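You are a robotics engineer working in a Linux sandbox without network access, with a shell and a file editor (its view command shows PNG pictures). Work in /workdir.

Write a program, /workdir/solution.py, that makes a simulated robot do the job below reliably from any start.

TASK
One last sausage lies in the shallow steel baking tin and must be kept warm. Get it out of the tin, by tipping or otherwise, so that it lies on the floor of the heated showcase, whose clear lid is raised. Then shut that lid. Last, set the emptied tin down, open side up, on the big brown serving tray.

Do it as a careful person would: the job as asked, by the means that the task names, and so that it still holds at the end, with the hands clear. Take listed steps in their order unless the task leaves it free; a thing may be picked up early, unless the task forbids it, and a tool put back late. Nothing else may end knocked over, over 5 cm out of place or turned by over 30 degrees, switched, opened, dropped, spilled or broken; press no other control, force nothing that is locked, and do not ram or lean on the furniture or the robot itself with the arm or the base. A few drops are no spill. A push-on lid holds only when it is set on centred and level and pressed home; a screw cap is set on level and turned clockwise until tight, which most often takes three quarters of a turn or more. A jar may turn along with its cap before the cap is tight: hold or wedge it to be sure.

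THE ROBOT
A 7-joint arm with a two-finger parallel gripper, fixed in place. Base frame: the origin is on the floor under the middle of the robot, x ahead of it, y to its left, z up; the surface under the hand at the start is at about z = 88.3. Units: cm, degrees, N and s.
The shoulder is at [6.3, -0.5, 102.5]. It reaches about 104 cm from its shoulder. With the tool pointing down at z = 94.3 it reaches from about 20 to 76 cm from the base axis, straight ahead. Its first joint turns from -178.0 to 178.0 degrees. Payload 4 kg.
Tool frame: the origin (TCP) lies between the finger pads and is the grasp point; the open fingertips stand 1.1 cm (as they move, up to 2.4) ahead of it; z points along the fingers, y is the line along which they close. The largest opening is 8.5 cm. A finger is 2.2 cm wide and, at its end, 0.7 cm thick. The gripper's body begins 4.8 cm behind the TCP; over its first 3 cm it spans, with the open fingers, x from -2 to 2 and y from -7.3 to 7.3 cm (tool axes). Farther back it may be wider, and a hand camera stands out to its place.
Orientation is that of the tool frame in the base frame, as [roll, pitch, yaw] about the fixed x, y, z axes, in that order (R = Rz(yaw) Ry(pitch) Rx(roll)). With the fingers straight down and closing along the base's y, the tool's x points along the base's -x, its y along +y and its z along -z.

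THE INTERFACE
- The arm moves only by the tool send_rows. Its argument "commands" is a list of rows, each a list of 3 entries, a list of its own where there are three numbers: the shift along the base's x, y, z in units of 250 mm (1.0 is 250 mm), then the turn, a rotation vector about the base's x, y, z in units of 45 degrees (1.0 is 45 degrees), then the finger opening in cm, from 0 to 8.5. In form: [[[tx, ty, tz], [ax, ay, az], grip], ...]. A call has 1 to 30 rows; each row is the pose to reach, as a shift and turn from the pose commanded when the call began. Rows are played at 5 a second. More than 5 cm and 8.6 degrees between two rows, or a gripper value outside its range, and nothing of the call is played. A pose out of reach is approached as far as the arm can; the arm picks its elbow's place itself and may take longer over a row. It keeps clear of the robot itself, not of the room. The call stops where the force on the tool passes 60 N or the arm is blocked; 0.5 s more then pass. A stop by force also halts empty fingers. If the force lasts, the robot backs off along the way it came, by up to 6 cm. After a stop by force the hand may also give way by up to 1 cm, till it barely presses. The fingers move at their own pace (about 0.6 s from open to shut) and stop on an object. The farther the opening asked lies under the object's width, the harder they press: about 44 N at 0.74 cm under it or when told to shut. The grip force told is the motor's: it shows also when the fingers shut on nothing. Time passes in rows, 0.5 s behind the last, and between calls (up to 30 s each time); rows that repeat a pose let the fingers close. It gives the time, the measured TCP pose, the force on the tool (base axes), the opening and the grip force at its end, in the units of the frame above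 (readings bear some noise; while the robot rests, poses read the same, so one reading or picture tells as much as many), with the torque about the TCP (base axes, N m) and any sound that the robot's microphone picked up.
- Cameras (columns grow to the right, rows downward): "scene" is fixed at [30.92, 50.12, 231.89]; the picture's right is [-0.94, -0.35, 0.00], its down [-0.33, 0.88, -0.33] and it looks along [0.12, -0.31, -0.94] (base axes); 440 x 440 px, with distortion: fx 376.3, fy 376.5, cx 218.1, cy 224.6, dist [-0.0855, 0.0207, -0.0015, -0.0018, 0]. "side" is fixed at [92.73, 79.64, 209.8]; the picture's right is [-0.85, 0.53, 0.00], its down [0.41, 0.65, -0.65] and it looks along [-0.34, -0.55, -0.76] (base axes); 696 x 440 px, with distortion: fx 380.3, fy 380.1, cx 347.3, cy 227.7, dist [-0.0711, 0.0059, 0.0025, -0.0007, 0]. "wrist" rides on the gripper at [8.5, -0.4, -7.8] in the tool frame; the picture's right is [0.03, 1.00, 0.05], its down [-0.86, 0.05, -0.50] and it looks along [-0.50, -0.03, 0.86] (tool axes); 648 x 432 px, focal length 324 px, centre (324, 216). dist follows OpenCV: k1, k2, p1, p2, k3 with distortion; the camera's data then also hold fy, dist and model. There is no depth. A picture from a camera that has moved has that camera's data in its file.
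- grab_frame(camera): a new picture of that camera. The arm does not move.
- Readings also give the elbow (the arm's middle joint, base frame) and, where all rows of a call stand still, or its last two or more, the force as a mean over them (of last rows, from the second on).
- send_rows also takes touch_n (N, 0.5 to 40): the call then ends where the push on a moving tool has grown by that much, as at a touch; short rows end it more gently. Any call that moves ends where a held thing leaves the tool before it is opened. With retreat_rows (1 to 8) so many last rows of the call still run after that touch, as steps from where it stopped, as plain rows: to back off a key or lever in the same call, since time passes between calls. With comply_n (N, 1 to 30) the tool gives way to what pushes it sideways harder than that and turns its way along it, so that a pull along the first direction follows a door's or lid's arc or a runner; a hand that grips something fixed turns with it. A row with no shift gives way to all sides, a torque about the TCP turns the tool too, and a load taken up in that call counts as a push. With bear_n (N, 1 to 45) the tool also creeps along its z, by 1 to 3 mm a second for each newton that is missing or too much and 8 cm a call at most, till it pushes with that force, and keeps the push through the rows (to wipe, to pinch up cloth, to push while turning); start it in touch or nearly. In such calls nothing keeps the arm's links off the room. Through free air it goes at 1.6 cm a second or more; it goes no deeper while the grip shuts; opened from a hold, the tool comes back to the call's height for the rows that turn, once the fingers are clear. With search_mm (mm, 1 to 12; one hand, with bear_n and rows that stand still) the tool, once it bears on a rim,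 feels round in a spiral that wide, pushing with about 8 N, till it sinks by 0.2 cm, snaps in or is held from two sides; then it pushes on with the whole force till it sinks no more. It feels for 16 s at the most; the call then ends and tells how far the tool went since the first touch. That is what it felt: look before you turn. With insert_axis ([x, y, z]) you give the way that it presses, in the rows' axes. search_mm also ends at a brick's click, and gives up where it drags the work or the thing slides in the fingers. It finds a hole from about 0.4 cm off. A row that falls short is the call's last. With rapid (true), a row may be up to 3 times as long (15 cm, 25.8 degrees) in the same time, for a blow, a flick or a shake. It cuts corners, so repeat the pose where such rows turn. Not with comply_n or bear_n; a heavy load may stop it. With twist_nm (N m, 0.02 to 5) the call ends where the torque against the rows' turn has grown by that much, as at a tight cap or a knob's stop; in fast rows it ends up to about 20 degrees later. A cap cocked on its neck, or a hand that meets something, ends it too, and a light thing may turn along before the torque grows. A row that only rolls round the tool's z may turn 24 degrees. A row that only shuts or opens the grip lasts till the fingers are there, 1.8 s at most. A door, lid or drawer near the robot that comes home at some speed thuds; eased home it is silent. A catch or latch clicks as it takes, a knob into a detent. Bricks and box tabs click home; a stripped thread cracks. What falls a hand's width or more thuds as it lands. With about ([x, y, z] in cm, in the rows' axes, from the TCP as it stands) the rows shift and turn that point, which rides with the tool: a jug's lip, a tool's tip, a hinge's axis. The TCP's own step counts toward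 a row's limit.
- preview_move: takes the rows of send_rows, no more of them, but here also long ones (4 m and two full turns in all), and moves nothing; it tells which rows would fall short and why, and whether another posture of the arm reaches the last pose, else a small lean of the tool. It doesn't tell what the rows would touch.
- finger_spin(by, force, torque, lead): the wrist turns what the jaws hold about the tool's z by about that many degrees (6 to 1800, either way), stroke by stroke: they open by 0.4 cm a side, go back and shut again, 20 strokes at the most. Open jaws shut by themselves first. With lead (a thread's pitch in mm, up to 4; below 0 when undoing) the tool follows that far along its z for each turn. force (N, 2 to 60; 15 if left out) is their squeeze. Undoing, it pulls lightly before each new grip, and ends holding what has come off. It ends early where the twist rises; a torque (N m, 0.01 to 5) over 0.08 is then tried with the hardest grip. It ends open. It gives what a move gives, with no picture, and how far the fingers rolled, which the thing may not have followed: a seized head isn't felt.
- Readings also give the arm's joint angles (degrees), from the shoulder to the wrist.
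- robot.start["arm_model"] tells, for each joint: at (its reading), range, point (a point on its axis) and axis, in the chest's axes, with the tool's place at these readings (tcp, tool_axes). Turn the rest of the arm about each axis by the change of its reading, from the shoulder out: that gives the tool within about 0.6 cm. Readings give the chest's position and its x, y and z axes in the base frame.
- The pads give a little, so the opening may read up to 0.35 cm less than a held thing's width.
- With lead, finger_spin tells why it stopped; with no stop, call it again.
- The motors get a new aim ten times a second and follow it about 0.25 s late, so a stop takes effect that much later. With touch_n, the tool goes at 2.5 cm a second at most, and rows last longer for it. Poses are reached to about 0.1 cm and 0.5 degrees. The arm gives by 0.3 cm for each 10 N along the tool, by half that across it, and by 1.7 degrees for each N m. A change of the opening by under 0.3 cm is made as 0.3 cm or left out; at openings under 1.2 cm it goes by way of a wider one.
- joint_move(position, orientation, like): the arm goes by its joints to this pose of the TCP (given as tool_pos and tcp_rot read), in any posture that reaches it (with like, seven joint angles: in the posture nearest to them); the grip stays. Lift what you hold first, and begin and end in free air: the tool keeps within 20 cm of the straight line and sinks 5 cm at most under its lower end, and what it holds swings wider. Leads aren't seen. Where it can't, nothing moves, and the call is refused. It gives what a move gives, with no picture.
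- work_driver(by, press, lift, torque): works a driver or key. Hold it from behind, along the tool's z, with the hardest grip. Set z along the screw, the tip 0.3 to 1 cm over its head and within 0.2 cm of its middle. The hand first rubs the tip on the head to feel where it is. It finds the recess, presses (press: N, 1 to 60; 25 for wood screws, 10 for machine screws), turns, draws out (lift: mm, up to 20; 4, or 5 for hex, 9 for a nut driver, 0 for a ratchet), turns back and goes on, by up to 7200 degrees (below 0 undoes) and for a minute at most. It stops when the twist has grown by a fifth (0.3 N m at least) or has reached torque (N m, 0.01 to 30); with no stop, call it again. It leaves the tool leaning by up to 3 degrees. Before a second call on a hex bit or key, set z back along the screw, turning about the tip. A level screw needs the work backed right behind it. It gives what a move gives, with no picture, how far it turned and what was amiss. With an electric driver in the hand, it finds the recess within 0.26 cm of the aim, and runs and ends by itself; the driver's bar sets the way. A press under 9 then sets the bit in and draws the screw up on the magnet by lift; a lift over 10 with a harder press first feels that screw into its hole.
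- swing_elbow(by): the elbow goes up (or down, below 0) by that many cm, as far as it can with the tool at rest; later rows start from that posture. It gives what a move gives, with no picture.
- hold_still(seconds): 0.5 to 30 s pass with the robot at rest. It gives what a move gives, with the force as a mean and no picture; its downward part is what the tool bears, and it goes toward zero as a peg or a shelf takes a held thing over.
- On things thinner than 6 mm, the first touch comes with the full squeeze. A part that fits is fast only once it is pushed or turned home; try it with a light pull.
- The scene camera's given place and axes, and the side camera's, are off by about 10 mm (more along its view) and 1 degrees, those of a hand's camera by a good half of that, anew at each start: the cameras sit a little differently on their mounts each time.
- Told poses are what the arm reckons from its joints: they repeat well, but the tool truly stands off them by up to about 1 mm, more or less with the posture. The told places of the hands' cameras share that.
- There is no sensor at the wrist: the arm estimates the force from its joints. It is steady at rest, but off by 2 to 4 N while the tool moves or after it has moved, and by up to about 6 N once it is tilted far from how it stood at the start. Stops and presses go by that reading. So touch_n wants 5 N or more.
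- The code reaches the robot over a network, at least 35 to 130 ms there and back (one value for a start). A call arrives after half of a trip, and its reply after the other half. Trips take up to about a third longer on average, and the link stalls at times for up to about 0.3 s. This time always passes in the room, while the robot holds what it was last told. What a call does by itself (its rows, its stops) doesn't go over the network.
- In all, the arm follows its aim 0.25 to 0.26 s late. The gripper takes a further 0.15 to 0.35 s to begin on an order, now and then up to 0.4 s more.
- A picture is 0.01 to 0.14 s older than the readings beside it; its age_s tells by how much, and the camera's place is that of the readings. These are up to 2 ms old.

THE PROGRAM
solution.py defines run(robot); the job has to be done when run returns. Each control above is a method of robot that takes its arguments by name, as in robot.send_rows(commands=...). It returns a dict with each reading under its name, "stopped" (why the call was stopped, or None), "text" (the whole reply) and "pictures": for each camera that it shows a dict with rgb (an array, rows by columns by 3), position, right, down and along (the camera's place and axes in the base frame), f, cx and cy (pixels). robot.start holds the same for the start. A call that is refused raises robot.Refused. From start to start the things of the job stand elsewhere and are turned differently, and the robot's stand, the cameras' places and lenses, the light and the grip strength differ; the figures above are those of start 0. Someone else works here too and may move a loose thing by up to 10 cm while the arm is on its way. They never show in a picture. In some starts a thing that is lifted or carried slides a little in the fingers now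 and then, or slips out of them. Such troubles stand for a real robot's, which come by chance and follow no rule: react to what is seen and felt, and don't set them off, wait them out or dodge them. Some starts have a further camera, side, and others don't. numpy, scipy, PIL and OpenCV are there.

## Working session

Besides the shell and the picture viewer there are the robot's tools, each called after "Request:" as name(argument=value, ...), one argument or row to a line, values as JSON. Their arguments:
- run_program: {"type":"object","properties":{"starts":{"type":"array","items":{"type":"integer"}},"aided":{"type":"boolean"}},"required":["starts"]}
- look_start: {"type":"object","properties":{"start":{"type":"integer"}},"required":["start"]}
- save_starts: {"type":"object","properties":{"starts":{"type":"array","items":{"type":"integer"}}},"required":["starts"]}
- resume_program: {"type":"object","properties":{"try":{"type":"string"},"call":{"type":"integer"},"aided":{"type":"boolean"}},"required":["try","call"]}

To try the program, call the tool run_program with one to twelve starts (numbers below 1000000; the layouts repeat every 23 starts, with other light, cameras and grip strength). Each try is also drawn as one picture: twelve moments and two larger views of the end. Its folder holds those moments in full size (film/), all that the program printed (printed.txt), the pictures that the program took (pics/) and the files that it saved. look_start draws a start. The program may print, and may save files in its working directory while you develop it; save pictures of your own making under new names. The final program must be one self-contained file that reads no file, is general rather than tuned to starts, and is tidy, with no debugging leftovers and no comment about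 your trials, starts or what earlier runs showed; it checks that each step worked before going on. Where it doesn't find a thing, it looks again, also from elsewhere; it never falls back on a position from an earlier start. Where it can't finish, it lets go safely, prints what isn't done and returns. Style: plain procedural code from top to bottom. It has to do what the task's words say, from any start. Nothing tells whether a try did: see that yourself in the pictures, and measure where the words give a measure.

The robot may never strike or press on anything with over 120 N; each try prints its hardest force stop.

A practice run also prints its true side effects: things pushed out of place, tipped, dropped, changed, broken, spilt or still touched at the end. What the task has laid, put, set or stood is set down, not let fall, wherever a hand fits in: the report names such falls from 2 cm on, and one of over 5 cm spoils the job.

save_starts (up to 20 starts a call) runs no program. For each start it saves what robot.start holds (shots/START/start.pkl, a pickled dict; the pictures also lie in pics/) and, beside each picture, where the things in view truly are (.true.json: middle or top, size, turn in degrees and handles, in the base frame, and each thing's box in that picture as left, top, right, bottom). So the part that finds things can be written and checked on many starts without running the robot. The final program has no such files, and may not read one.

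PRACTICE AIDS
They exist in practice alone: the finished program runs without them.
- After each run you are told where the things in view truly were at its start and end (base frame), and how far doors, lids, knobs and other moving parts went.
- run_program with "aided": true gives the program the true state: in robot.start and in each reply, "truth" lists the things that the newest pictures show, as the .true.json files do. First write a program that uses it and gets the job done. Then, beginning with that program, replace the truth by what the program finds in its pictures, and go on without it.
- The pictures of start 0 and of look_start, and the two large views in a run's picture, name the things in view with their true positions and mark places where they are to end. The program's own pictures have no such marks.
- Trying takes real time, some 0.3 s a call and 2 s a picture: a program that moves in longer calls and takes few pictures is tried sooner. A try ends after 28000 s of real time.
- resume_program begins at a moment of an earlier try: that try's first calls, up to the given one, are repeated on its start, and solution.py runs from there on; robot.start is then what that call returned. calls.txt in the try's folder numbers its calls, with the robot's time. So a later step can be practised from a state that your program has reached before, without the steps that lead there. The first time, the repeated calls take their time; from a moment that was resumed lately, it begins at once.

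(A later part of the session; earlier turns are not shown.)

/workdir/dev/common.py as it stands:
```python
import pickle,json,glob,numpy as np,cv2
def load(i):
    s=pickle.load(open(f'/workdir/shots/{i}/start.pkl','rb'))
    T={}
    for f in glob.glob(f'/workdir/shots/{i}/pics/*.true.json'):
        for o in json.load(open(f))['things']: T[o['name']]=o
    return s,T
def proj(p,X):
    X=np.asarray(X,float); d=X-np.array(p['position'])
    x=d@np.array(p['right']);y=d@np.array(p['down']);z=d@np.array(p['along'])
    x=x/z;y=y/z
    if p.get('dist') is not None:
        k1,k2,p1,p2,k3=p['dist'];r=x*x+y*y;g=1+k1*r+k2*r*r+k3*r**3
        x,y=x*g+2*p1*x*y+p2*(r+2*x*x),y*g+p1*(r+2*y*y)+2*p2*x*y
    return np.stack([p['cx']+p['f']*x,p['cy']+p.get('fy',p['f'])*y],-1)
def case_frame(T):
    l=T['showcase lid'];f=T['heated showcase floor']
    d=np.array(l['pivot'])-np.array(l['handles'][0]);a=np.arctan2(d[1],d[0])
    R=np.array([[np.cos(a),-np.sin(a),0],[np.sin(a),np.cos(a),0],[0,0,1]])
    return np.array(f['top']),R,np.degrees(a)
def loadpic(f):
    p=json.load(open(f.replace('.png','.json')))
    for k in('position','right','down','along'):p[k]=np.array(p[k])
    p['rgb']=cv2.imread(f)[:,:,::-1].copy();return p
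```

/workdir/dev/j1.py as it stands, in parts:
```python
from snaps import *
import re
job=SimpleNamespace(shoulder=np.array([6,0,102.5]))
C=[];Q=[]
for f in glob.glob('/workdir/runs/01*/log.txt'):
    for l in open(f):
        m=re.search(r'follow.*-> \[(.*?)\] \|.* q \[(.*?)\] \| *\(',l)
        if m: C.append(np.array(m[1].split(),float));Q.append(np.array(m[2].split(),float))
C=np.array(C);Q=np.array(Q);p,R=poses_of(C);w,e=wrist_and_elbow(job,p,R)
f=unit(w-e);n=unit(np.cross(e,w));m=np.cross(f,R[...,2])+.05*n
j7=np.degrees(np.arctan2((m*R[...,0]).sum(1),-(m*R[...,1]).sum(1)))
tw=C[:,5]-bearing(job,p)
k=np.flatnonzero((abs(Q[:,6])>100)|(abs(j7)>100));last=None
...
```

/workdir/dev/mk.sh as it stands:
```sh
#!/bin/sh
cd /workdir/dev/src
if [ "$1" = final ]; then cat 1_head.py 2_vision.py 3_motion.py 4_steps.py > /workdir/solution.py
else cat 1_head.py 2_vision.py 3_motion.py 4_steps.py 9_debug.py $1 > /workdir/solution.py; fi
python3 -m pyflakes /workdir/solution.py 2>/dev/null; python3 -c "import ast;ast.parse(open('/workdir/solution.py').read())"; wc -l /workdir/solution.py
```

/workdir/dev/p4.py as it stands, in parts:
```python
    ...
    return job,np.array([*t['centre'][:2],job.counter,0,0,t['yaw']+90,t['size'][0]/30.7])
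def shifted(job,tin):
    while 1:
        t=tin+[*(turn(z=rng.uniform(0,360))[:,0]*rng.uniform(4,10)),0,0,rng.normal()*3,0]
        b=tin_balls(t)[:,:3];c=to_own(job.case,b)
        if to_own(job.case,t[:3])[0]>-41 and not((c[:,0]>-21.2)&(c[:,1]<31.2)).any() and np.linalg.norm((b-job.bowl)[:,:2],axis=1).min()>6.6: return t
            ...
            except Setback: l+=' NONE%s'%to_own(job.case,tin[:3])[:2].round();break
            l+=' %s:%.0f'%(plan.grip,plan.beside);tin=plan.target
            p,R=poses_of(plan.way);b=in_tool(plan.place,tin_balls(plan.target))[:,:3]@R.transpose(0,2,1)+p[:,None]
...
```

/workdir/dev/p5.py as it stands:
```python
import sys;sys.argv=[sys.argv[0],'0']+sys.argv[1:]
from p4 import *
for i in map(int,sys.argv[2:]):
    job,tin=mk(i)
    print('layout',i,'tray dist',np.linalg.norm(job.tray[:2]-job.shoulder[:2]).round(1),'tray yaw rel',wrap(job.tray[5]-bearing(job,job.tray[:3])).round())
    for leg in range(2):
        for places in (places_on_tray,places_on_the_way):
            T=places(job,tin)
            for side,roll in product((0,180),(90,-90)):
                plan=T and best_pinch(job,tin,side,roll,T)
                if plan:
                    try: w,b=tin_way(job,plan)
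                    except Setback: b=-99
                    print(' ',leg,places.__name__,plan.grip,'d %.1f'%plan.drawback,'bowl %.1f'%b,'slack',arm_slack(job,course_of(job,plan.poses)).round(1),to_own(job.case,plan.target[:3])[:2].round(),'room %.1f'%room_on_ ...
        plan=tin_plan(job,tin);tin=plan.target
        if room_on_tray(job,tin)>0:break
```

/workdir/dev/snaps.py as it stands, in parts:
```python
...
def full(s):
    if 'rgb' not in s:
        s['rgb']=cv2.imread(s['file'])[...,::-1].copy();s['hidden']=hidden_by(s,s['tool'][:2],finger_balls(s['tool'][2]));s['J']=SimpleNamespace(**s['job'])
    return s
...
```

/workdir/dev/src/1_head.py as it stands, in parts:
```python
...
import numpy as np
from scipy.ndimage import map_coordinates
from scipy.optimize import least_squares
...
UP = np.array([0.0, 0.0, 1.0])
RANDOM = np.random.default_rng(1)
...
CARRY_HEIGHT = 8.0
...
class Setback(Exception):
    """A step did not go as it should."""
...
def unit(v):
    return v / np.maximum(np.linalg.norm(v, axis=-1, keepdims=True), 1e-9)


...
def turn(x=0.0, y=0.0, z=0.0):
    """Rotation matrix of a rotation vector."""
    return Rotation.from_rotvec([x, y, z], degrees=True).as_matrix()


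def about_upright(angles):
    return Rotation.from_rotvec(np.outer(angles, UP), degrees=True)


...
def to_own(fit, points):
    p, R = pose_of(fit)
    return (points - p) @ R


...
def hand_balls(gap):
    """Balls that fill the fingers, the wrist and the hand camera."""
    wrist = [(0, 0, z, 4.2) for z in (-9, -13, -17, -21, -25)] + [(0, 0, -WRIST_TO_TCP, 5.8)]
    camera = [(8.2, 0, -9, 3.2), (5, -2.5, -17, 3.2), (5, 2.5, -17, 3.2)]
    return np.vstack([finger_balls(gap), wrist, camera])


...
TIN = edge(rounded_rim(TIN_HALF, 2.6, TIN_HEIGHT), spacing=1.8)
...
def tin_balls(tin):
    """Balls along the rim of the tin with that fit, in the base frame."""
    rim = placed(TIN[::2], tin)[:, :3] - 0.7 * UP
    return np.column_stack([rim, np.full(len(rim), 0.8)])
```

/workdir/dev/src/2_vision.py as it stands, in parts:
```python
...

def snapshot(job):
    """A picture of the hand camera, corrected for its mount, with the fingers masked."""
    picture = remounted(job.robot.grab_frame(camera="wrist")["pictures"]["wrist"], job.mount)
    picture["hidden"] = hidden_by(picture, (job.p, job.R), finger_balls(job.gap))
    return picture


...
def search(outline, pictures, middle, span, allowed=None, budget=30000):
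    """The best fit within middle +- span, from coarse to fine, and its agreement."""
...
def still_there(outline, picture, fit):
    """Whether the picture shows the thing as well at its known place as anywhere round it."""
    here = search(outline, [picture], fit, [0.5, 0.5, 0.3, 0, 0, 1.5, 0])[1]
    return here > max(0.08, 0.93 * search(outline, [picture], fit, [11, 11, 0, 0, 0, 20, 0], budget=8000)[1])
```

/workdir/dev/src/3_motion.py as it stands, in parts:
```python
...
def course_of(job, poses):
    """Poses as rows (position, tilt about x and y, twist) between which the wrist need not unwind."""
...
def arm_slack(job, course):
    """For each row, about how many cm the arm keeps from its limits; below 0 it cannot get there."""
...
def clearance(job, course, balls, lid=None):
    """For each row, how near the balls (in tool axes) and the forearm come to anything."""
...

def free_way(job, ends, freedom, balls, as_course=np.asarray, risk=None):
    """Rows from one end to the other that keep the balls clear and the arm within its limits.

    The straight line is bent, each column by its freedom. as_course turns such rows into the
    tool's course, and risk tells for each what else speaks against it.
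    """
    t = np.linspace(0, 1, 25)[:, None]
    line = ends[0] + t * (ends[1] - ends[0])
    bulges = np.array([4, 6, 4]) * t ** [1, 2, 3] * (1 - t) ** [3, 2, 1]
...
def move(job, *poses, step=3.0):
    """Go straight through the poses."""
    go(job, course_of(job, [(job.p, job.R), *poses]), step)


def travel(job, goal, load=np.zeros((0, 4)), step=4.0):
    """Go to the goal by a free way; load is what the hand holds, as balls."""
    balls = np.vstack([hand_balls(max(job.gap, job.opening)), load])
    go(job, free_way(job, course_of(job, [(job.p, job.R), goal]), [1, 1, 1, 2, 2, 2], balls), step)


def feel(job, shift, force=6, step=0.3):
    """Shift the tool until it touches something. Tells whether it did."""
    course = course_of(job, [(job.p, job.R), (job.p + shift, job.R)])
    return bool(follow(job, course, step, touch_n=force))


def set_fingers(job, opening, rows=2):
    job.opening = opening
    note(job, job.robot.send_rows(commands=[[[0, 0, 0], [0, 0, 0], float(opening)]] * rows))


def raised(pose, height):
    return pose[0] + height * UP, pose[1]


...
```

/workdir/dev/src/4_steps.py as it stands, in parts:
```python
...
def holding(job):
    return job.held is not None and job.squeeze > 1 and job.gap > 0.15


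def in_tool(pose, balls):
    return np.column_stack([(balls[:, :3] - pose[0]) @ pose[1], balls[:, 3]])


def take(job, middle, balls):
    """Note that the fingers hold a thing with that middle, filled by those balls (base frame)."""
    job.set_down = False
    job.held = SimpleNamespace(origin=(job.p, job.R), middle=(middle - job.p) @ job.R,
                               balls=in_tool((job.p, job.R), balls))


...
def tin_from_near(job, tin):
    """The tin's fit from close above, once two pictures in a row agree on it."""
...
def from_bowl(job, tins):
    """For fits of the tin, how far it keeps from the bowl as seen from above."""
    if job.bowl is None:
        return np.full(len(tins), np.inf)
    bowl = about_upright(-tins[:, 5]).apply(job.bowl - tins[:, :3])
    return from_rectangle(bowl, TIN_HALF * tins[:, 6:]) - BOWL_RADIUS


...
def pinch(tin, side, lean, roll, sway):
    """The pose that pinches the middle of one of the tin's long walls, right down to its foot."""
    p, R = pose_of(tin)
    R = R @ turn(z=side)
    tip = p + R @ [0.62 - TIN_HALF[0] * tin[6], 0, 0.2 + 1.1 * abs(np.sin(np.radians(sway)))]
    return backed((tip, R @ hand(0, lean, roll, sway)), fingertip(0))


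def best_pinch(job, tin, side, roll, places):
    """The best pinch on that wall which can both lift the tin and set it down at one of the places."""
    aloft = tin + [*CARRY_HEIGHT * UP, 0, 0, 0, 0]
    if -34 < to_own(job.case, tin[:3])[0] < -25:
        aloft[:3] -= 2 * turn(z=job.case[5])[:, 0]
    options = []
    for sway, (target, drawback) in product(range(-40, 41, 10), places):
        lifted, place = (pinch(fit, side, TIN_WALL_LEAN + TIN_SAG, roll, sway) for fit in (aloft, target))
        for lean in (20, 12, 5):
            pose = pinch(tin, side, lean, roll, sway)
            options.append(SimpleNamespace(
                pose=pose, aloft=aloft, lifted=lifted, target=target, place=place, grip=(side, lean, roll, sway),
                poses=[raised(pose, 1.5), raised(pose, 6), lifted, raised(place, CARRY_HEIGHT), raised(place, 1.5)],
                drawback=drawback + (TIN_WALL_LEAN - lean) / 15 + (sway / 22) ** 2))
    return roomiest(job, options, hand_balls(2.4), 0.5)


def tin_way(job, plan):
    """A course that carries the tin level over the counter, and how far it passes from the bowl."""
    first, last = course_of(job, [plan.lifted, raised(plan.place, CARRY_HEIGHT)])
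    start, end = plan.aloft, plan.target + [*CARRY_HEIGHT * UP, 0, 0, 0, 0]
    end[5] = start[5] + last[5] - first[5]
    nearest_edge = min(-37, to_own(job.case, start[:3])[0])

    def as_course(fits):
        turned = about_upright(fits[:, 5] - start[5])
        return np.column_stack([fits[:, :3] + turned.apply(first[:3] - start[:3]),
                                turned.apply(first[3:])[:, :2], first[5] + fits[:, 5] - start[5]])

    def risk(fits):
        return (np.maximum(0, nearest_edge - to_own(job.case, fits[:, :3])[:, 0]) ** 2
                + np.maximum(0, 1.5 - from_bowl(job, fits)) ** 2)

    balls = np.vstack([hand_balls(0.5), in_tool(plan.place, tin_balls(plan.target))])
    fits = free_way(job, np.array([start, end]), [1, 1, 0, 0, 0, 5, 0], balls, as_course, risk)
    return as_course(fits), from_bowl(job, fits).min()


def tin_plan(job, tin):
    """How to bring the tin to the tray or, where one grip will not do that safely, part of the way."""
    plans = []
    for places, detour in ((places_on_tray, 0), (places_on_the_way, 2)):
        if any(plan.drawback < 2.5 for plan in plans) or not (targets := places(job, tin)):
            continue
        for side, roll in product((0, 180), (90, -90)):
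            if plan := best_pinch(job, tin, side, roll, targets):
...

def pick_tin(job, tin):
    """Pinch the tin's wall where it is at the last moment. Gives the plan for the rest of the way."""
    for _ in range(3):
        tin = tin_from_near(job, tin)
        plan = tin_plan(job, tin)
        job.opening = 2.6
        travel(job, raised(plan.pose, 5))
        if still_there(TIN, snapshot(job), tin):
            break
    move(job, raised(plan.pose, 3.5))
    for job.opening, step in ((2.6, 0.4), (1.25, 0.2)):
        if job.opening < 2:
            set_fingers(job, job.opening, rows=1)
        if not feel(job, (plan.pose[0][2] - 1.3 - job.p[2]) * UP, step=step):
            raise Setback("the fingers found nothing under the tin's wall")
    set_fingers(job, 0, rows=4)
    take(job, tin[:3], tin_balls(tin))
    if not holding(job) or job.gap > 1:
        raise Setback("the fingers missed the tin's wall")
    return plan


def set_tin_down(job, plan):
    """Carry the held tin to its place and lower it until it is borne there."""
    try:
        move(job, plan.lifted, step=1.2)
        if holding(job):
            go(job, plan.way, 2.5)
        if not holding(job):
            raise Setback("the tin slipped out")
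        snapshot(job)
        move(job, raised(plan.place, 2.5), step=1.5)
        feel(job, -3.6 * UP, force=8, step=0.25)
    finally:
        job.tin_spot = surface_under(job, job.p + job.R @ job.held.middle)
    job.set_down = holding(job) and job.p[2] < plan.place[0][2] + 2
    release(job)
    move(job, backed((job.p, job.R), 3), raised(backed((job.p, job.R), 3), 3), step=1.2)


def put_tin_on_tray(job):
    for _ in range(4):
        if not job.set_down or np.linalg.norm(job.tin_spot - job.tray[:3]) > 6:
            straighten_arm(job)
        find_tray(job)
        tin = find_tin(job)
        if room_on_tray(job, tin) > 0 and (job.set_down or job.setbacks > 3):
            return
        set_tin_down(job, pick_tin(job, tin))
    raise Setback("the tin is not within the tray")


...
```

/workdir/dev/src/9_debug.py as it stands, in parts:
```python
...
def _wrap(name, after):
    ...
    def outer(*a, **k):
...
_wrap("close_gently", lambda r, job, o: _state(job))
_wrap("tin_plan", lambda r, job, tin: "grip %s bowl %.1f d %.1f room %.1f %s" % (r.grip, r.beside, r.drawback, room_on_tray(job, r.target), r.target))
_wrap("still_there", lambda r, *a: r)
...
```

```bash
cd /workdir/dev && cp -r src src_bak1 && python3 - <<'E'
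import re
def sub(f,a,b):
    s=open('src/'+f).read();assert s.count(a)==1,(f,a,s.count(a));open('src/'+f,'w').write(s.replace(a,b))
def subdef(f,name,b):
    s=open('src/'+f).read();m=re.search(r'^def %s\(.*?(?=^def |^# ---|\Z)'%name,s,re.S|re.M);open('src/'+f,'w').write(s[:m.start()]+b.strip('\n')+'\n\n\n'+s[m.end():])
open('ed.py','w').write('''import re
def sub(f,a,b):
    s=open('/workdir/dev/src/'+f).read();assert s.count(a)==1,(f,a,s.count(a));open('/workdir/dev/src/'+f,'w').write(s.replace(a,b))
def subdef(f,name,b):
    s=open('/workdir/dev/src/'+f).read();m=re.search(r'^def %s\\(.*?(?=^def |^# ---|\\Z)'%name,s,re.S|re.M);open('/workdir/dev/src/'+f,'w').write(s[:m.start()]+(b.strip('\\n')+'\\n\\n\\n' if b else '')+s[m.end():])
H,V,M,S,D='1_head.py','2_vision.py','3_motion.py','4_steps.py','9_debug.py'
''')
subdef('3_motion.py','free_way','''
def shortfall(job, ends, courses, balls, gap, slack):
    """How much each row of the courses lacks of that gap and slack. Less will do near the ends."""
    t = np.linspace(0, 1, len(courses[0]))[:, None]
    easing = 30 * np.hstack([t, 1 - t]) ** 2 - 0.1
    rows, total = np.vstack([ends, *courses]), 0
    for room, wanted in ((clearance(job, rows, balls), gap), (arm_slack(job, rows), slack)):
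        wanted = np.minimum(wanted, (room[:2] + easing).min(1))
        total = total + np.maximum(0, wanted - room[2:].reshape(len(courses), -1))
    return total


def passable(job, course, balls):
    return shortfall(job, course[[0, -1]], [course], balls, 2, 0.5).max() < 0.5


def free_way(job, ends, balls):
    """A course between the ends, bent so that the balls keep clear and the arm within its limits."""
    t = np.linspace(0, 1, 25)[:, None]
    line = ends[0] + t * (ends[1] - ends[0])
    bulges = np.array([4, 6, 4]) * t ** [1, 2, 3] * (1 - t) ** [3, 2, 1]
    freedom = np.array([1, 1, 1, 2, 2, 2])
    if shortfall(job, ends, [line], balls, 3, 1).max() == 0:
        return line
    for spread in (10, 14, 20, 20):
        shapes = np.zeros((1, 3, 6))
        for _ in range(16):
            noise = spread * RANDOM.normal(size=(80, 3, 6)) * freedom
            shapes = np.vstack([shapes, [shapes.mean(0)], shapes.mean(0) + noise])
            courses = line + bulges @ shapes
            cost = (np.sqrt(len(t) * ((np.diff(courses, axis=1) / freedom) ** 2).sum((1, 2)))
                    + 5 * (shortfall(job, ends, courses, balls, 3.5, 1.5) ** 2).sum(1))
            shapes, spread = shapes[np.argsort(cost)[:10]], 0.85 * spread
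        if passable(job, courses[cost.argmin()], balls):
            return courses[cost.argmin()]
    raise Setback("found no free way")


def cheapest_chain(costs, jumps, end):
    """A choice from each row of costs, from end to end, with the least sum of costs and jumps."""
    total, sources = jumps[end], []
    for row in costs[1:-1]:
        onward = (total + row)[:, None] + jumps
        total = onward.min(0)
        sources.append(onward.argmin(0))
    chain = [end]
    for source in reversed(sources):
        chain.append(source[chain[-1]])
    return [end, *reversed(chain)]
''')
sub('3_motion.py',"free_way(job, course_of(job, [(job.p, job.R), goal]), [1, 1, 1, 2, 2, 2], balls)","free_way(job, course_of(job, [(job.p, job.R), goal]), balls)")
subdef('4_steps.py','tin_way','''
def tin_way(job, plan):
    """A course that carries the tin level over the counter, and how far it passes from the bowl."""
    def as_course(fits):
        turned = about_upright(fits[:, 5] - start[5])
        return np.column_stack([fits[:, :3] + turned.apply(ends[0, :3] - start[:3]),
                                turned.apply(ends[0, 3:])[:, :2], ends[0, 5] + fits[:, 5] - start[5]])

    def risk(fits):
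        over_edge = min(-37, to_own(job.case, start[:3])[0]) - to_own(job.case, fits[:, :3])[:, 0]
        return np.maximum(0, over_edge) ** 2 + np.maximum(0, 1.5 - from_bowl(job, fits)) ** 2

    ends = course_of(job, [plan.lifted, raised(plan.place, CARRY_HEIGHT)])
    start, end = plan.aloft, plan.target + [*CARRY_HEIGHT * UP, 0, 0, 0, 0]
    end[5] = start[5] + ends[1, 5] - ends[0, 5]
    line = start + np.outer(np.sin(np.linspace(0, np.pi / 2, 29)) ** 2, end - start)
    grid = np.array(list(product(range(-12, 13), range(-15, 16))))
    bends = grid @ np.array([[*1.5 * unit(np.cross(UP, end[:3] - start[:3])), 0, 0, 0, 0], [0, 0, 0, 0, 0, 9, 0]])
    balls = np.vstack([hand_balls(0.5), in_tool(plan.place, tin_balls(plan.target))])
    costs = [5 * shortfall(job, ends, [as_course(line + bend)], balls, 3, 1.5)[0] ** 2 + risk(line + bend)
             for bend in bends]
    jumps = 0.25 * np.linalg.norm(grid[:, None] - grid, axis=2) ** 3
    chain = bends[cheapest_chain(np.transpose(costs), jumps, len(grid) // 2)]
    line[1:-1] += (chain[:-2] + 2 * chain[1:-1] + chain[2:]) / 4
    if not passable(job, as_course(line), balls):
        raise Setback("found no free way for the tin")
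    return as_course(line), from_bowl(job, line).min()
''')
E
(OMP_NUM_THREADS=1 bash -c 'time python3 p5.py 15 7' > out/a.txt 2>&1 &  OMP_NUM_THREADS=1 python3 p5.py 19 16 3 > out/b.txt 2>&1; wait); cat out/a.txt out/b.txt
```

```text
layout 15 tray dist 86.7 tray yaw rel -114.0
  0 places_on_tray (0, 20, 90, -20) d 2.3 bowl -99.0 slack [1.2 1.7 1.2 1.5 3.4] [ 7. 65.] room 2.4
  0 places_on_tray (0, 20, -90, -40) d 4.8 bowl -3.6 slack [10.3 12.1 10.9  1.   1.2] [ 7. 65.] room 2.4
  0 places_on_the_way (0, 12, 90, 0) d 6.5 bowl 3.5 slack [4.7 5.6 2.9 7.2 2.6] [-35.  42.] room -40.4
  0 places_on_the_way (0, 20, -90, -10) d 5.8 bowl 2.4 slack [ 2.5  5.7  4.4 10.1 13.5] [-35.  38.] room -42.8
  1 places_on_tray (0, 20, -90, -40) d 4.8 bowl -3.7 slack [14.8 12.6 12.2  1.   1.2] [ 7. 65.] room 2.4
  1 places_on_the_way (0, 12, 90, 20) d 7.9 bowl -99.0 slack [2.  5.2 1.7 2.4 2.4] [-34.  44.] room -40.9
  1 places_on_the_way (0, 20, -90, 0) d 5.0 bowl 0.7 slack [ 3.8  6.9  6.8 13.3 16.6] [-29.  40.] room -37.2
  1 places_on_the_way (180, 20, 90, 30) d 8.4 bowl 1.3 slack [4.7 2.7 0.3 1.1 1.1] [-33.  44.] room -39.3
layout 7 tray dist 80.7 tray yaw rel 104.0
  0 places_on_the_way (0, 12, 90, 0) d 7.4 bowl -99.0 slack [2.3 3.1 1.5 6.  9.3] [-35.  37.] room -40.1
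  0 places_on_the_way (0, 12, -90, -10) d 5.1 bowl 2.4 slack [ 4.9  8.   4.7 12.1 15.6] [-33.  39.] room -39.8
  1 places_on_tray (0, 20, -90, 20) d 1.4 bowl 0.8 slack [ 7.9 10.4 11.5  4.6  6.6] [ 8. 57.] room 2.6
  1 places_on_the_way (0, 20, -90, 0) d 5.5 bowl 0.8 slack [17.7 16.5 14.9 14.9 16.4] [-34.  36.] room -41.9
  1 places_on_the_way (180, 12, 90, -40) d 12.2 bowl 0.8 slack [2.6 4.9 6.9 5.3 2.1] [-34.  36.] room -41.9

real	0m34.151s
user	0m33.372s
sys	0m0.404s
layout 19 tray dist 96.5 tray yaw rel 141.0
  0 places_on_tray (180, 20, 90, 30) d 4.7 bowl -99.0 slack [4.3 2.3 0.  0.8 2.4] [ 5. 74.] room 1.8
  0 places_on_the_way (0, 20, -90, 0) d 6.1 bowl 1.0 slack [5.6 8.5 8.9 1.4 3.5] [-23.  43.] room -38.3
  0 places_on_the_way (180, 20, 90, 20) d 8.9 bowl -99.0 slack [6.7 4.5 2.1 0.4 0.4] [-33.  39.] room -48.9
  1 places_on_tray (0, 12, -90, 30) d 4.7 bowl 1.8 slack [11.4 11.8 12.3  0.8  2.4] [ 5. 74.] room 1.8
  1 places_on_the_way (0, 20, -90, 10) d 6.3 bowl 2.1 slack [ 7.9  6.5  4.5 15.3 15.5] [-31.  39.] room -47.0
layout 16 tray dist 78.2 tray yaw rel 67.0
  0 places_on_tray (0, 5, 90, -10) d 2.0 bowl -99.0 slack [4.2 7.5 2.6 4.  6.2] [13. 58.] room 2.6
  0 places_on_tray (180, 12, -90, 40) d 5.7 bowl -99.0 slack [6.9 7.3 8.5 3.9 5.5] [13. 58.] room 2.6
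  0 places_on_the_way (0, 12, -90, -10) d 6.8 bowl -99.0 slack [1.6 2.1 0.7 2.7 3. ] [-32.  42.] room -40.7
Traceback (most recent call last):
  File "/workdir/dev/p5.py", line 15, in <module>
    plan=tin_plan(job,tin);tin=plan.target
  File "<string>", line 1077, in tin_plan
snaps.Setback: no grip on the tin reaches the tray
```

```bash
cd /workdir/dev && python3 - <<'E'
from ed import *
subdef(M,'shortfall','''
def shortfall(job, ends, rows, balls, gap, slack):
    """How much each row of a course lacks of that gap and slack. Less will do near its ends."""
    easing = (((rows[:, None] - ends) / [8, 8, 8, 40, 40, 40]) ** 2).sum(2) - 0.1
    rows, total = np.vstack([ends, rows]), 0
    for room, wanted in ((clearance(job, rows, balls), gap), (arm_slack(job, rows), slack)):
        total = total + np.maximum(0, np.minimum(wanted, (room[:2] + easing).min(1)) - room[2:])
    return total
''')
sub(M,"course[[0, -1]], [course], balls","course[[0, -1]], course, balls")
sub(M,"ends, [line], balls","ends, line, balls")
sub(M,"""            cost = (np.sqrt(len(t) * ((np.diff(courses, axis=1) / freedom) ** 2).sum((1, 2)))
                    + 5 * (shortfall(job, ends, courses, balls, 3.5, 1.5) ** 2).sum(1))
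""","""            lack = shortfall(job, ends, np.vstack(courses), balls, 3.5, 1.5).reshape(-1, len(t))
            cost = np.linalg.norm(np.diff(courses, axis=1) / freedom, axis=(1, 2)) + (lack ** 2).sum(1)
""")
subdef(M,'cheapest_chain','''
def cheapest_chain(costs, first, last):
    """Neighbouring cells of a block, from the first to the last, with the least sum of costs and steps."""
    steps = np.array(list(product((-1, 0, 1), repeat=3)))
    lengths = np.linalg.norm(steps, axis=1)
    costs = np.pad(costs[1:-1, 1:-1, 1:-1] + 0.01, 1, constant_values=np.inf)
    onward = np.full(costs.shape, np.inf)
    for _ in range(sum(costs.shape)):
        onward = costs + grey_erosion(onward, structure=-lengths.reshape(3, 3, 3))
        onward[tuple(last)] = 0
    chain = [first]
    while (chain[-1] != last).any():
        chain.append(chain[-1] + steps[np.argmin(onward[tuple((chain[-1] + steps).T)] + lengths)])
    return np.array(chain)
''')
sub(H,"import map_coordinates","import gaussian_filter1d, grey_erosion, map_coordinates")
subdef(S,'tin_way','''
def tin_way(job, plan):
    """A course that carries the tin level over the counter, and how far it passes from the bowl.

    It is sought on a grid of the tin's place along the showcase's axes and of its turn.
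    """
    def at(cells):
        x, y, yaw = ((cells - first) * spacing).T
        shift, turned = np.column_stack([x, y, 0 * x]) @ axes.T, about_upright(yaw)
        tcp = plan.aloft[:3] + shift + turned.apply(ends[0, :3] - plan.aloft[:3])
        return (plan.aloft + np.column_stack([shift, np.outer(yaw, [0, 0, 1, 0])]),
                np.column_stack([tcp, turned.apply(ends[0, 3:])[:, :2], ends[0, 5] + yaw]))

    ends, axes = course_of(job, [plan.lifted, raised(plan.place, CARRY_HEIGHT)]), turn(z=job.case[5])
    span = np.array([*((plan.target - plan.aloft)[:3] @ axes)[:2], ends[1, 5] - ends[0, 5]])
    spacing, margin = np.array([2, 2, 9]), np.array([6, 6, 9])
    count = np.round(span / spacing).astype(int)
    first, shape = margin + np.maximum(0, -count), 2 * margin + abs(count) + 1
    fits, course = at(np.indices(shape).reshape(3, -1).T)
    balls = np.vstack([hand_balls(0.5), in_tool(plan.place, tin_balls(plan.target))])
    lack = np.concatenate([shortfall(job, ends, part, balls, 3, 1.5) for part in np.array_split(course, 30)])
    over_edge = min(-37, to_own(job.case, plan.aloft[:3])[0]) - to_own(job.case, fits[:, :3])[:, 0]
    costs = (5 * lack ** 2 + 1000 * np.maximum(0, lack - 0.8) + np.maximum(0, over_edge) ** 2
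             + np.maximum(0, 1.5 - from_bowl(job, fits)) ** 2)
    chain = cheapest_chain(costs.reshape(shape), first, first + count)
    fits, course = at(gaussian_filter1d(chain.astype(float), 1, axis=0))
    course = np.vstack([ends[0], course[1:-1], ends[1]])
    if not passable(job, course, balls):
        raise Setback("found no free way for the tin")
    return course, from_bowl(job, fits).min()
''')
E
(OMP_NUM_THREADS=1 bash -c 'time python3 p5.py 15 7' > out/a.txt 2>&1 &  OMP_NUM_THREADS=1 python3 p5.py 19 3 16 > out/b.txt 2>&1; wait); cat out/a.txt out/b.txt
```

```text
layout 15 tray dist 86.7 tray yaw rel -114.0
  0 places_on_tray (0, 20, 90, -20) d 2.3 bowl -8.5 slack [1.2 1.7 1.2 1.5 3.4] [ 7. 65.] room 2.4
  0 places_on_tray (0, 20, -90, -40) d 4.8 bowl -5.4 slack [10.3 12.1 10.9  1.   1.2] [ 7. 65.] room 2.4
  0 places_on_the_way (0, 12, 90, 0) d 6.5 bowl 2.6 slack [4.7 5.6 2.9 7.2 2.6] [-35.  42.] room -40.4
  0 places_on_the_way (0, 20, -90, -10) d 5.8 bowl 1.3 slack [ 2.5  5.7  4.4 10.1 13.5] [-35.  38.] room -42.8
  1 places_on_tray (0, 20, -90, -40) d 4.8 bowl -4.4 slack [14.8 12.6 12.2  1.   1.2] [ 7. 65.] room 2.4
  1 places_on_the_way (0, 12, 90, 20) d 7.9 bowl -3.3 slack [2.  5.2 1.7 2.4 2.4] [-34.  44.] room -40.9
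  1 places_on_the_way (0, 20, -90, 0) d 5.0 bowl 1.3 slack [ 3.8  6.9  6.8 13.3 16.6] [-29.  40.] room -37.2
  1 places_on_the_way (180, 20, 90, 30) d 8.4 bowl 1.3 slack [4.7 2.7 0.3 1.1 1.1] [-33.  44.] room -39.3
layout 7 tray dist 80.7 tray yaw rel 104.0
  0 places_on_the_way (0, 12, 90, 0) d 7.4 bowl -1.9 slack [2.3 3.1 1.5 6.  9.3] [-35.  37.] room -40.1
  0 places_on_the_way (0, 12, -90, -10) d 5.1 bowl 2.9 slack [ 4.9  8.   4.7 12.1 15.6] [-33.  39.] room -39.8
  1 places_on_tray (0, 20, -90, 20) d 1.4 bowl 1.4 slack [ 7.9 10.4 11.5  4.6  6.6] [ 8. 57.] room 2.6
  1 places_on_the_way (0, 20, -90, 0) d 5.5 bowl 2.3 slack [17.7 16.5 14.9 14.9 16.4] [-34.  36.] room -41.9
  1 places_on_the_way (180, 12, 90, -40) d 12.2 bowl 2.3 slack [2.6 4.9 6.9 5.3 2.1] [-34.  36.] room -41.9

real	0m14.918s
user	0m14.255s
sys	0m0.586s
layout 19 tray dist 96.5 tray yaw rel 141.0
  0 places_on_tray (180, 20, 90, 30) d 4.7 bowl -14.3 slack [4.3 2.3 0.  0.8 2.4] [ 5. 74.] room 1.8
  0 places_on_the_way (0, 20, -90, 0) d 6.1 bowl 0.9 slack [5.6 8.5 8.9 1.4 3.5] [-23.  43.] room -38.3
  0 places_on_the_way (180, 20, 90, 20) d 8.9 bowl 0.4 slack [6.7 4.5 2.1 0.4 0.4] [-33.  39.] room -48.9
  1 places_on_tray (0, 12, -90, 30) d 4.7 bowl 2.1 slack [11.4 11.8 12.3  0.8  2.4] [ 5. 74.] room 1.8
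  1 places_on_the_way (0, 20, -90, 10) d 6.3 bowl 2.7 slack [ 7.9  6.5  4.5 15.3 15.5] [-31.  39.] room -47.0
layout 3 tray dist 77.5 tray yaw rel -21.0
  0 places_on_tray (0, 12, 90, 20) d 1.9 bowl -13.7 slack [2.4 5.5 2.6 6.1 6.4] [ 1. 58.] room 3.4
  0 places_on_tray (0, 12, -90, 20) d 1.9 bowl -9.7 slack [2.4 3.7 2.5 9.1 8.8] [ 1. 58.] room 3.4
  0 places_on_the_way (0, 12, 90, 20) d 6.1 bowl -14.2 slack [2.4 5.5 2.6 2.6 3. ] [-35.  67.] room -37.2
  0 places_on_the_way (0, 12, -90, 20) d 6.1 bowl -9.8 slack [2.4 3.7 2.5 2.7 4.6] [-35.  67.] room -37.2
layout 16 tray dist 78.2 tray yaw rel 67.0
  0 places_on_tray (0, 5, 90, -10) d 2.0 bowl -5.0 slack [4.2 7.5 2.6 4.  6.2] [13. 58.] room 2.6
  0 places_on_tray (180, 12, -90, 40) d 5.7 bowl -1.1 slack [6.9 7.3 8.5 3.9 5.5] [13. 58.] room 2.6
  0 places_on_the_way (0, 12, 90, 0) d 6.3 bowl -1.1 slack [ 4.6  7.9  5.6 11.8 14.7] [-34.  44.] room -42.2
  0 places_on_the_way (0, 12, -90, -10) d 6.9 bowl 2.7 slack [1.6 2.1 0.7 9.  4.6] [-35.  40.] room -44.0
```

```bash
cd /workdir/dev && python3 - <<'E'
from ed import *
subdef(S,'tin_plan','''
def tin_plan(job, tin, rests):
    """How to bring the tin to the tray or, where one grip will not do that safely, part of the way."""
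    plans = []
    for places, detour in ((places_on_tray, 0), (places_on_the_way, 2 + 20 * rests)):
        if any(plan.drawback < 4 + detour for plan in plans) or not (targets := places(job, tin)):
            continue
        for side, roll in product((0, 180), (90, -90)):
            if plan := best_pinch(job, tin, side, roll, targets):
                with suppress(Setback):
                    plan.way, beside_bowl = tin_way(job, plan)
                    plan.drawback += detour + 1.5 * max(0, -1 - beside_bowl)
                    plans.append(plan)
    if not plans:
        raise Setback("no grip on the tin reaches the tray")
    return min(plans, key=lambda plan: plan.drawback)
''')
subdef(S,'pick_tin','''
def pick_tin(job, tin, rests):
    """Pinch the tin's wall where it is at the last moment. Gives the plan for the rest of the way."""
    for _ in range(3):
        tin = tin_from_near(job, tin)
        plan = tin_plan(job, tin, rests)
        job.opening = 2.6
        travel(job, raised(plan.pose, 5))
        if still_there(TIN, snapshot(job), tin):
            break
    move(job, raised(plan.pose, 3.5))
    for step, narrower in ((0.4, 1.25), (0.2, 0)):
        if not feel(job, (plan.pose[0][2] - 1.3 - job.p[2]) * UP, step=step):
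            raise Setback("the fingers found nothing under the tin's wall")
        set_fingers(job, narrower, rows=4)
    take(job, tin[:3], tin_balls(tin))
    if not holding(job) or job.gap > 1:
        raise Setback("the fingers missed the tin's wall")
    return plan
''')
sub(S,"        snapshot(job)\n        move(job, raised(plan.place, 2.5)","        move(job, raised(plan.place, 2.5)")
sub(S,"    for _ in range(4):\n        if not job.set_down","    for rests in range(4):\n        if not job.set_down")
sub(S,"pick_tin(job, tin))","pick_tin(job, tin, rests))")
sub(S," grip=(side, lean, roll, sway),","")
sub(D,'''_wrap("tin_plan", lambda r, job, tin: "grip %s bowl %.1f d %.1f room %.1f %s" % (r.grip, r.beside, r.drawback''','''def _grip(tin, plan):
    return min(product((0, 180), (20, 12, 5), (90, -90), range(-40, 41, 10)), key=lambda g: abs(pinch(tin, *g)[1] - plan.pose[1]).sum())
_wrap("tin_way", lambda r, job, plan: setattr(plan, "beside", r[1]))
_wrap("tin_plan", lambda r, job, tin, n: "grip %s bowl %.1f d %.1f room %.1f %s" % (_grip(tin, r), r.beside, r.drawback''')
s=open('p4.py').read()
s=s.replace("def shifted","""_tw=tin_way
import snaps as _sn
def _tw2(job,plan):
    r=_tw(job,plan);plan.beside=r[1];return r
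_sn.tin_way=_tw2
def _grip(tin, plan):
    return min(product((0, 180), (20, 12, 5), (90, -90), range(-40, 41, 10)), key=lambda g: abs(pinch(tin, *g)[1] - plan.pose[1]).sum())
def shifted""").replace("tin_plan(job,tin)","tin_plan(job,tin,leg)").replace("plan.grip","_grip(tin,plan)")
open('p4.py','w').write(s)
E
./mk.sh; (OMP_NUM_THREADS=1 python3 p4.py 0 4 > out/a.txt 2>&1 &  OMP_NUM_THREADS=1 python3 p4.py 1 4 > out/b.txt 2>&1; wait); cat out/a.txt out/b.txt | sed 's/, /,/g'
```

```text
1224 /workdir/solution.py
0 | (0,20,-90,-20):3 | (0,20,-90,-20):4 | (0,20,-90,-20):3 | (180,20,90,0):-1 6s
2 | (0,12,-90,-20):2 | (0,12,-90,-40):-1 | (0,12,-90,-40):-1 | (0,12,-90,-10):3 9s
4 | (0,20,-90,-10):-0 | (0,12,-90,-10):3 | (0,12,-90,-20):3 | (0,20,-90,-20):4 10s
6 | (0,12,90,20):-1 | (0,20,90,10):1 | (0,20,90,10):1 | (0,20,90,20):0 15s
8 | (0,20,-90,-20):7 | (0,20,-90,-20):7 | (0,20,-90,-10):3 | (0,20,-90,-10):2 9s
10 | (0,20,-90,-10):5 | (0,20,-90,-10):6 | (0,12,-90,-10):4 | (0,20,-90,-10):4 13s
12 | (0,12,-90,-10):3 | (0,20,-90,0):3 | (0,20,-90,0):3 | (0,20,-90,-10):-0 7s
14 | (0,12,-90,-10):3 | (0,20,-90,-10):3 | (0,20,-90,-10):3 | (0,20,-90,-10):3 8s
16 | (180,12,-90,40):-1 | (0,12,90,-10):-5 | (0,20,90,-10):-6 | (0,12,90,-10):-6 8s
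18 | (0,20,-90,-20):2 | (0,20,-90,-20):2 | (0,20,90,-20):-1 | (0,20,-90,-20):6 12s
20 | (0,12,90,-10):0 | (180,20,90,0):1 | (0,12,90,0):1 | (0,20,-90,-10):4 11s
22 | (0,12,-90,-10):2 | (0,5,-90,20):1 | (0,5,-90,-10):3 | (0,20,-90,-10):3 8s
1 | (0,20,-90,0):3 | (0,20,-90,0):3 | (0,20,-90,-10):3 | (180,20,90,0):3 13s
3 | (0,12,-90,20):-10 | (0,12,-90,0):-6 | (0,12,-90,10):-5 | (0,12,-90,10):-5 7s
5 | (0,12,-90,0):2 | (0,12,-90,0):4 | (180,12,-90,40):-0 (0,20,90,-20):3 | (0,12,-90,0):4 12s
7 | (0,12,-90,-10):5 (0,20,-90,10):1 | (0,12,-90,-10):3 (0,20,-90,20):3 | (0,20,-90,-10):5 (0,20,-90,20):6 | (0,12,-90,10):3 7s
9 | (0,20,-90,0):6 | (180,20,90,0):6 | (0,20,-90,0):5 | (0,20,-90,0):3 13s
11 | (0,20,-90,10):2 | (0,20,-90,0):3 | (0,20,-90,10):4 | (0,20,-90,0):3 11s
13 | (180,20,-90,10):4 | (180,20,-90,10):2 | (0,12,-90,0):4 | (0,20,-90,10):1 8s
15 | (0,20,-90,-10):2 (180,20,90,-30):-8 | (0,20,-90,-10):2 (0,20,-90,-40):-5 | (180,20,-90,20):3 (0,5,90,-30):-8 | (0,12,90,-20):3 (0,20,90,-20):-9 15s
17 | (180,20,90,0):3 | (180,20,90,0):3 | (180,20,90,-10):3 | (0,12,90,0):4 14s
19 | (0,20,-90,0):2 (0,20,-90,30):2 | NONE[-30.  35.] | (180,12,-90,30):2 | (180,12,-90,40):2 13s
21 | (0,12,-90,-10):3 | (0,20,-90,-10):4 | (0,20,-90,0):4 | (0,20,-90,-10):4 15s
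```

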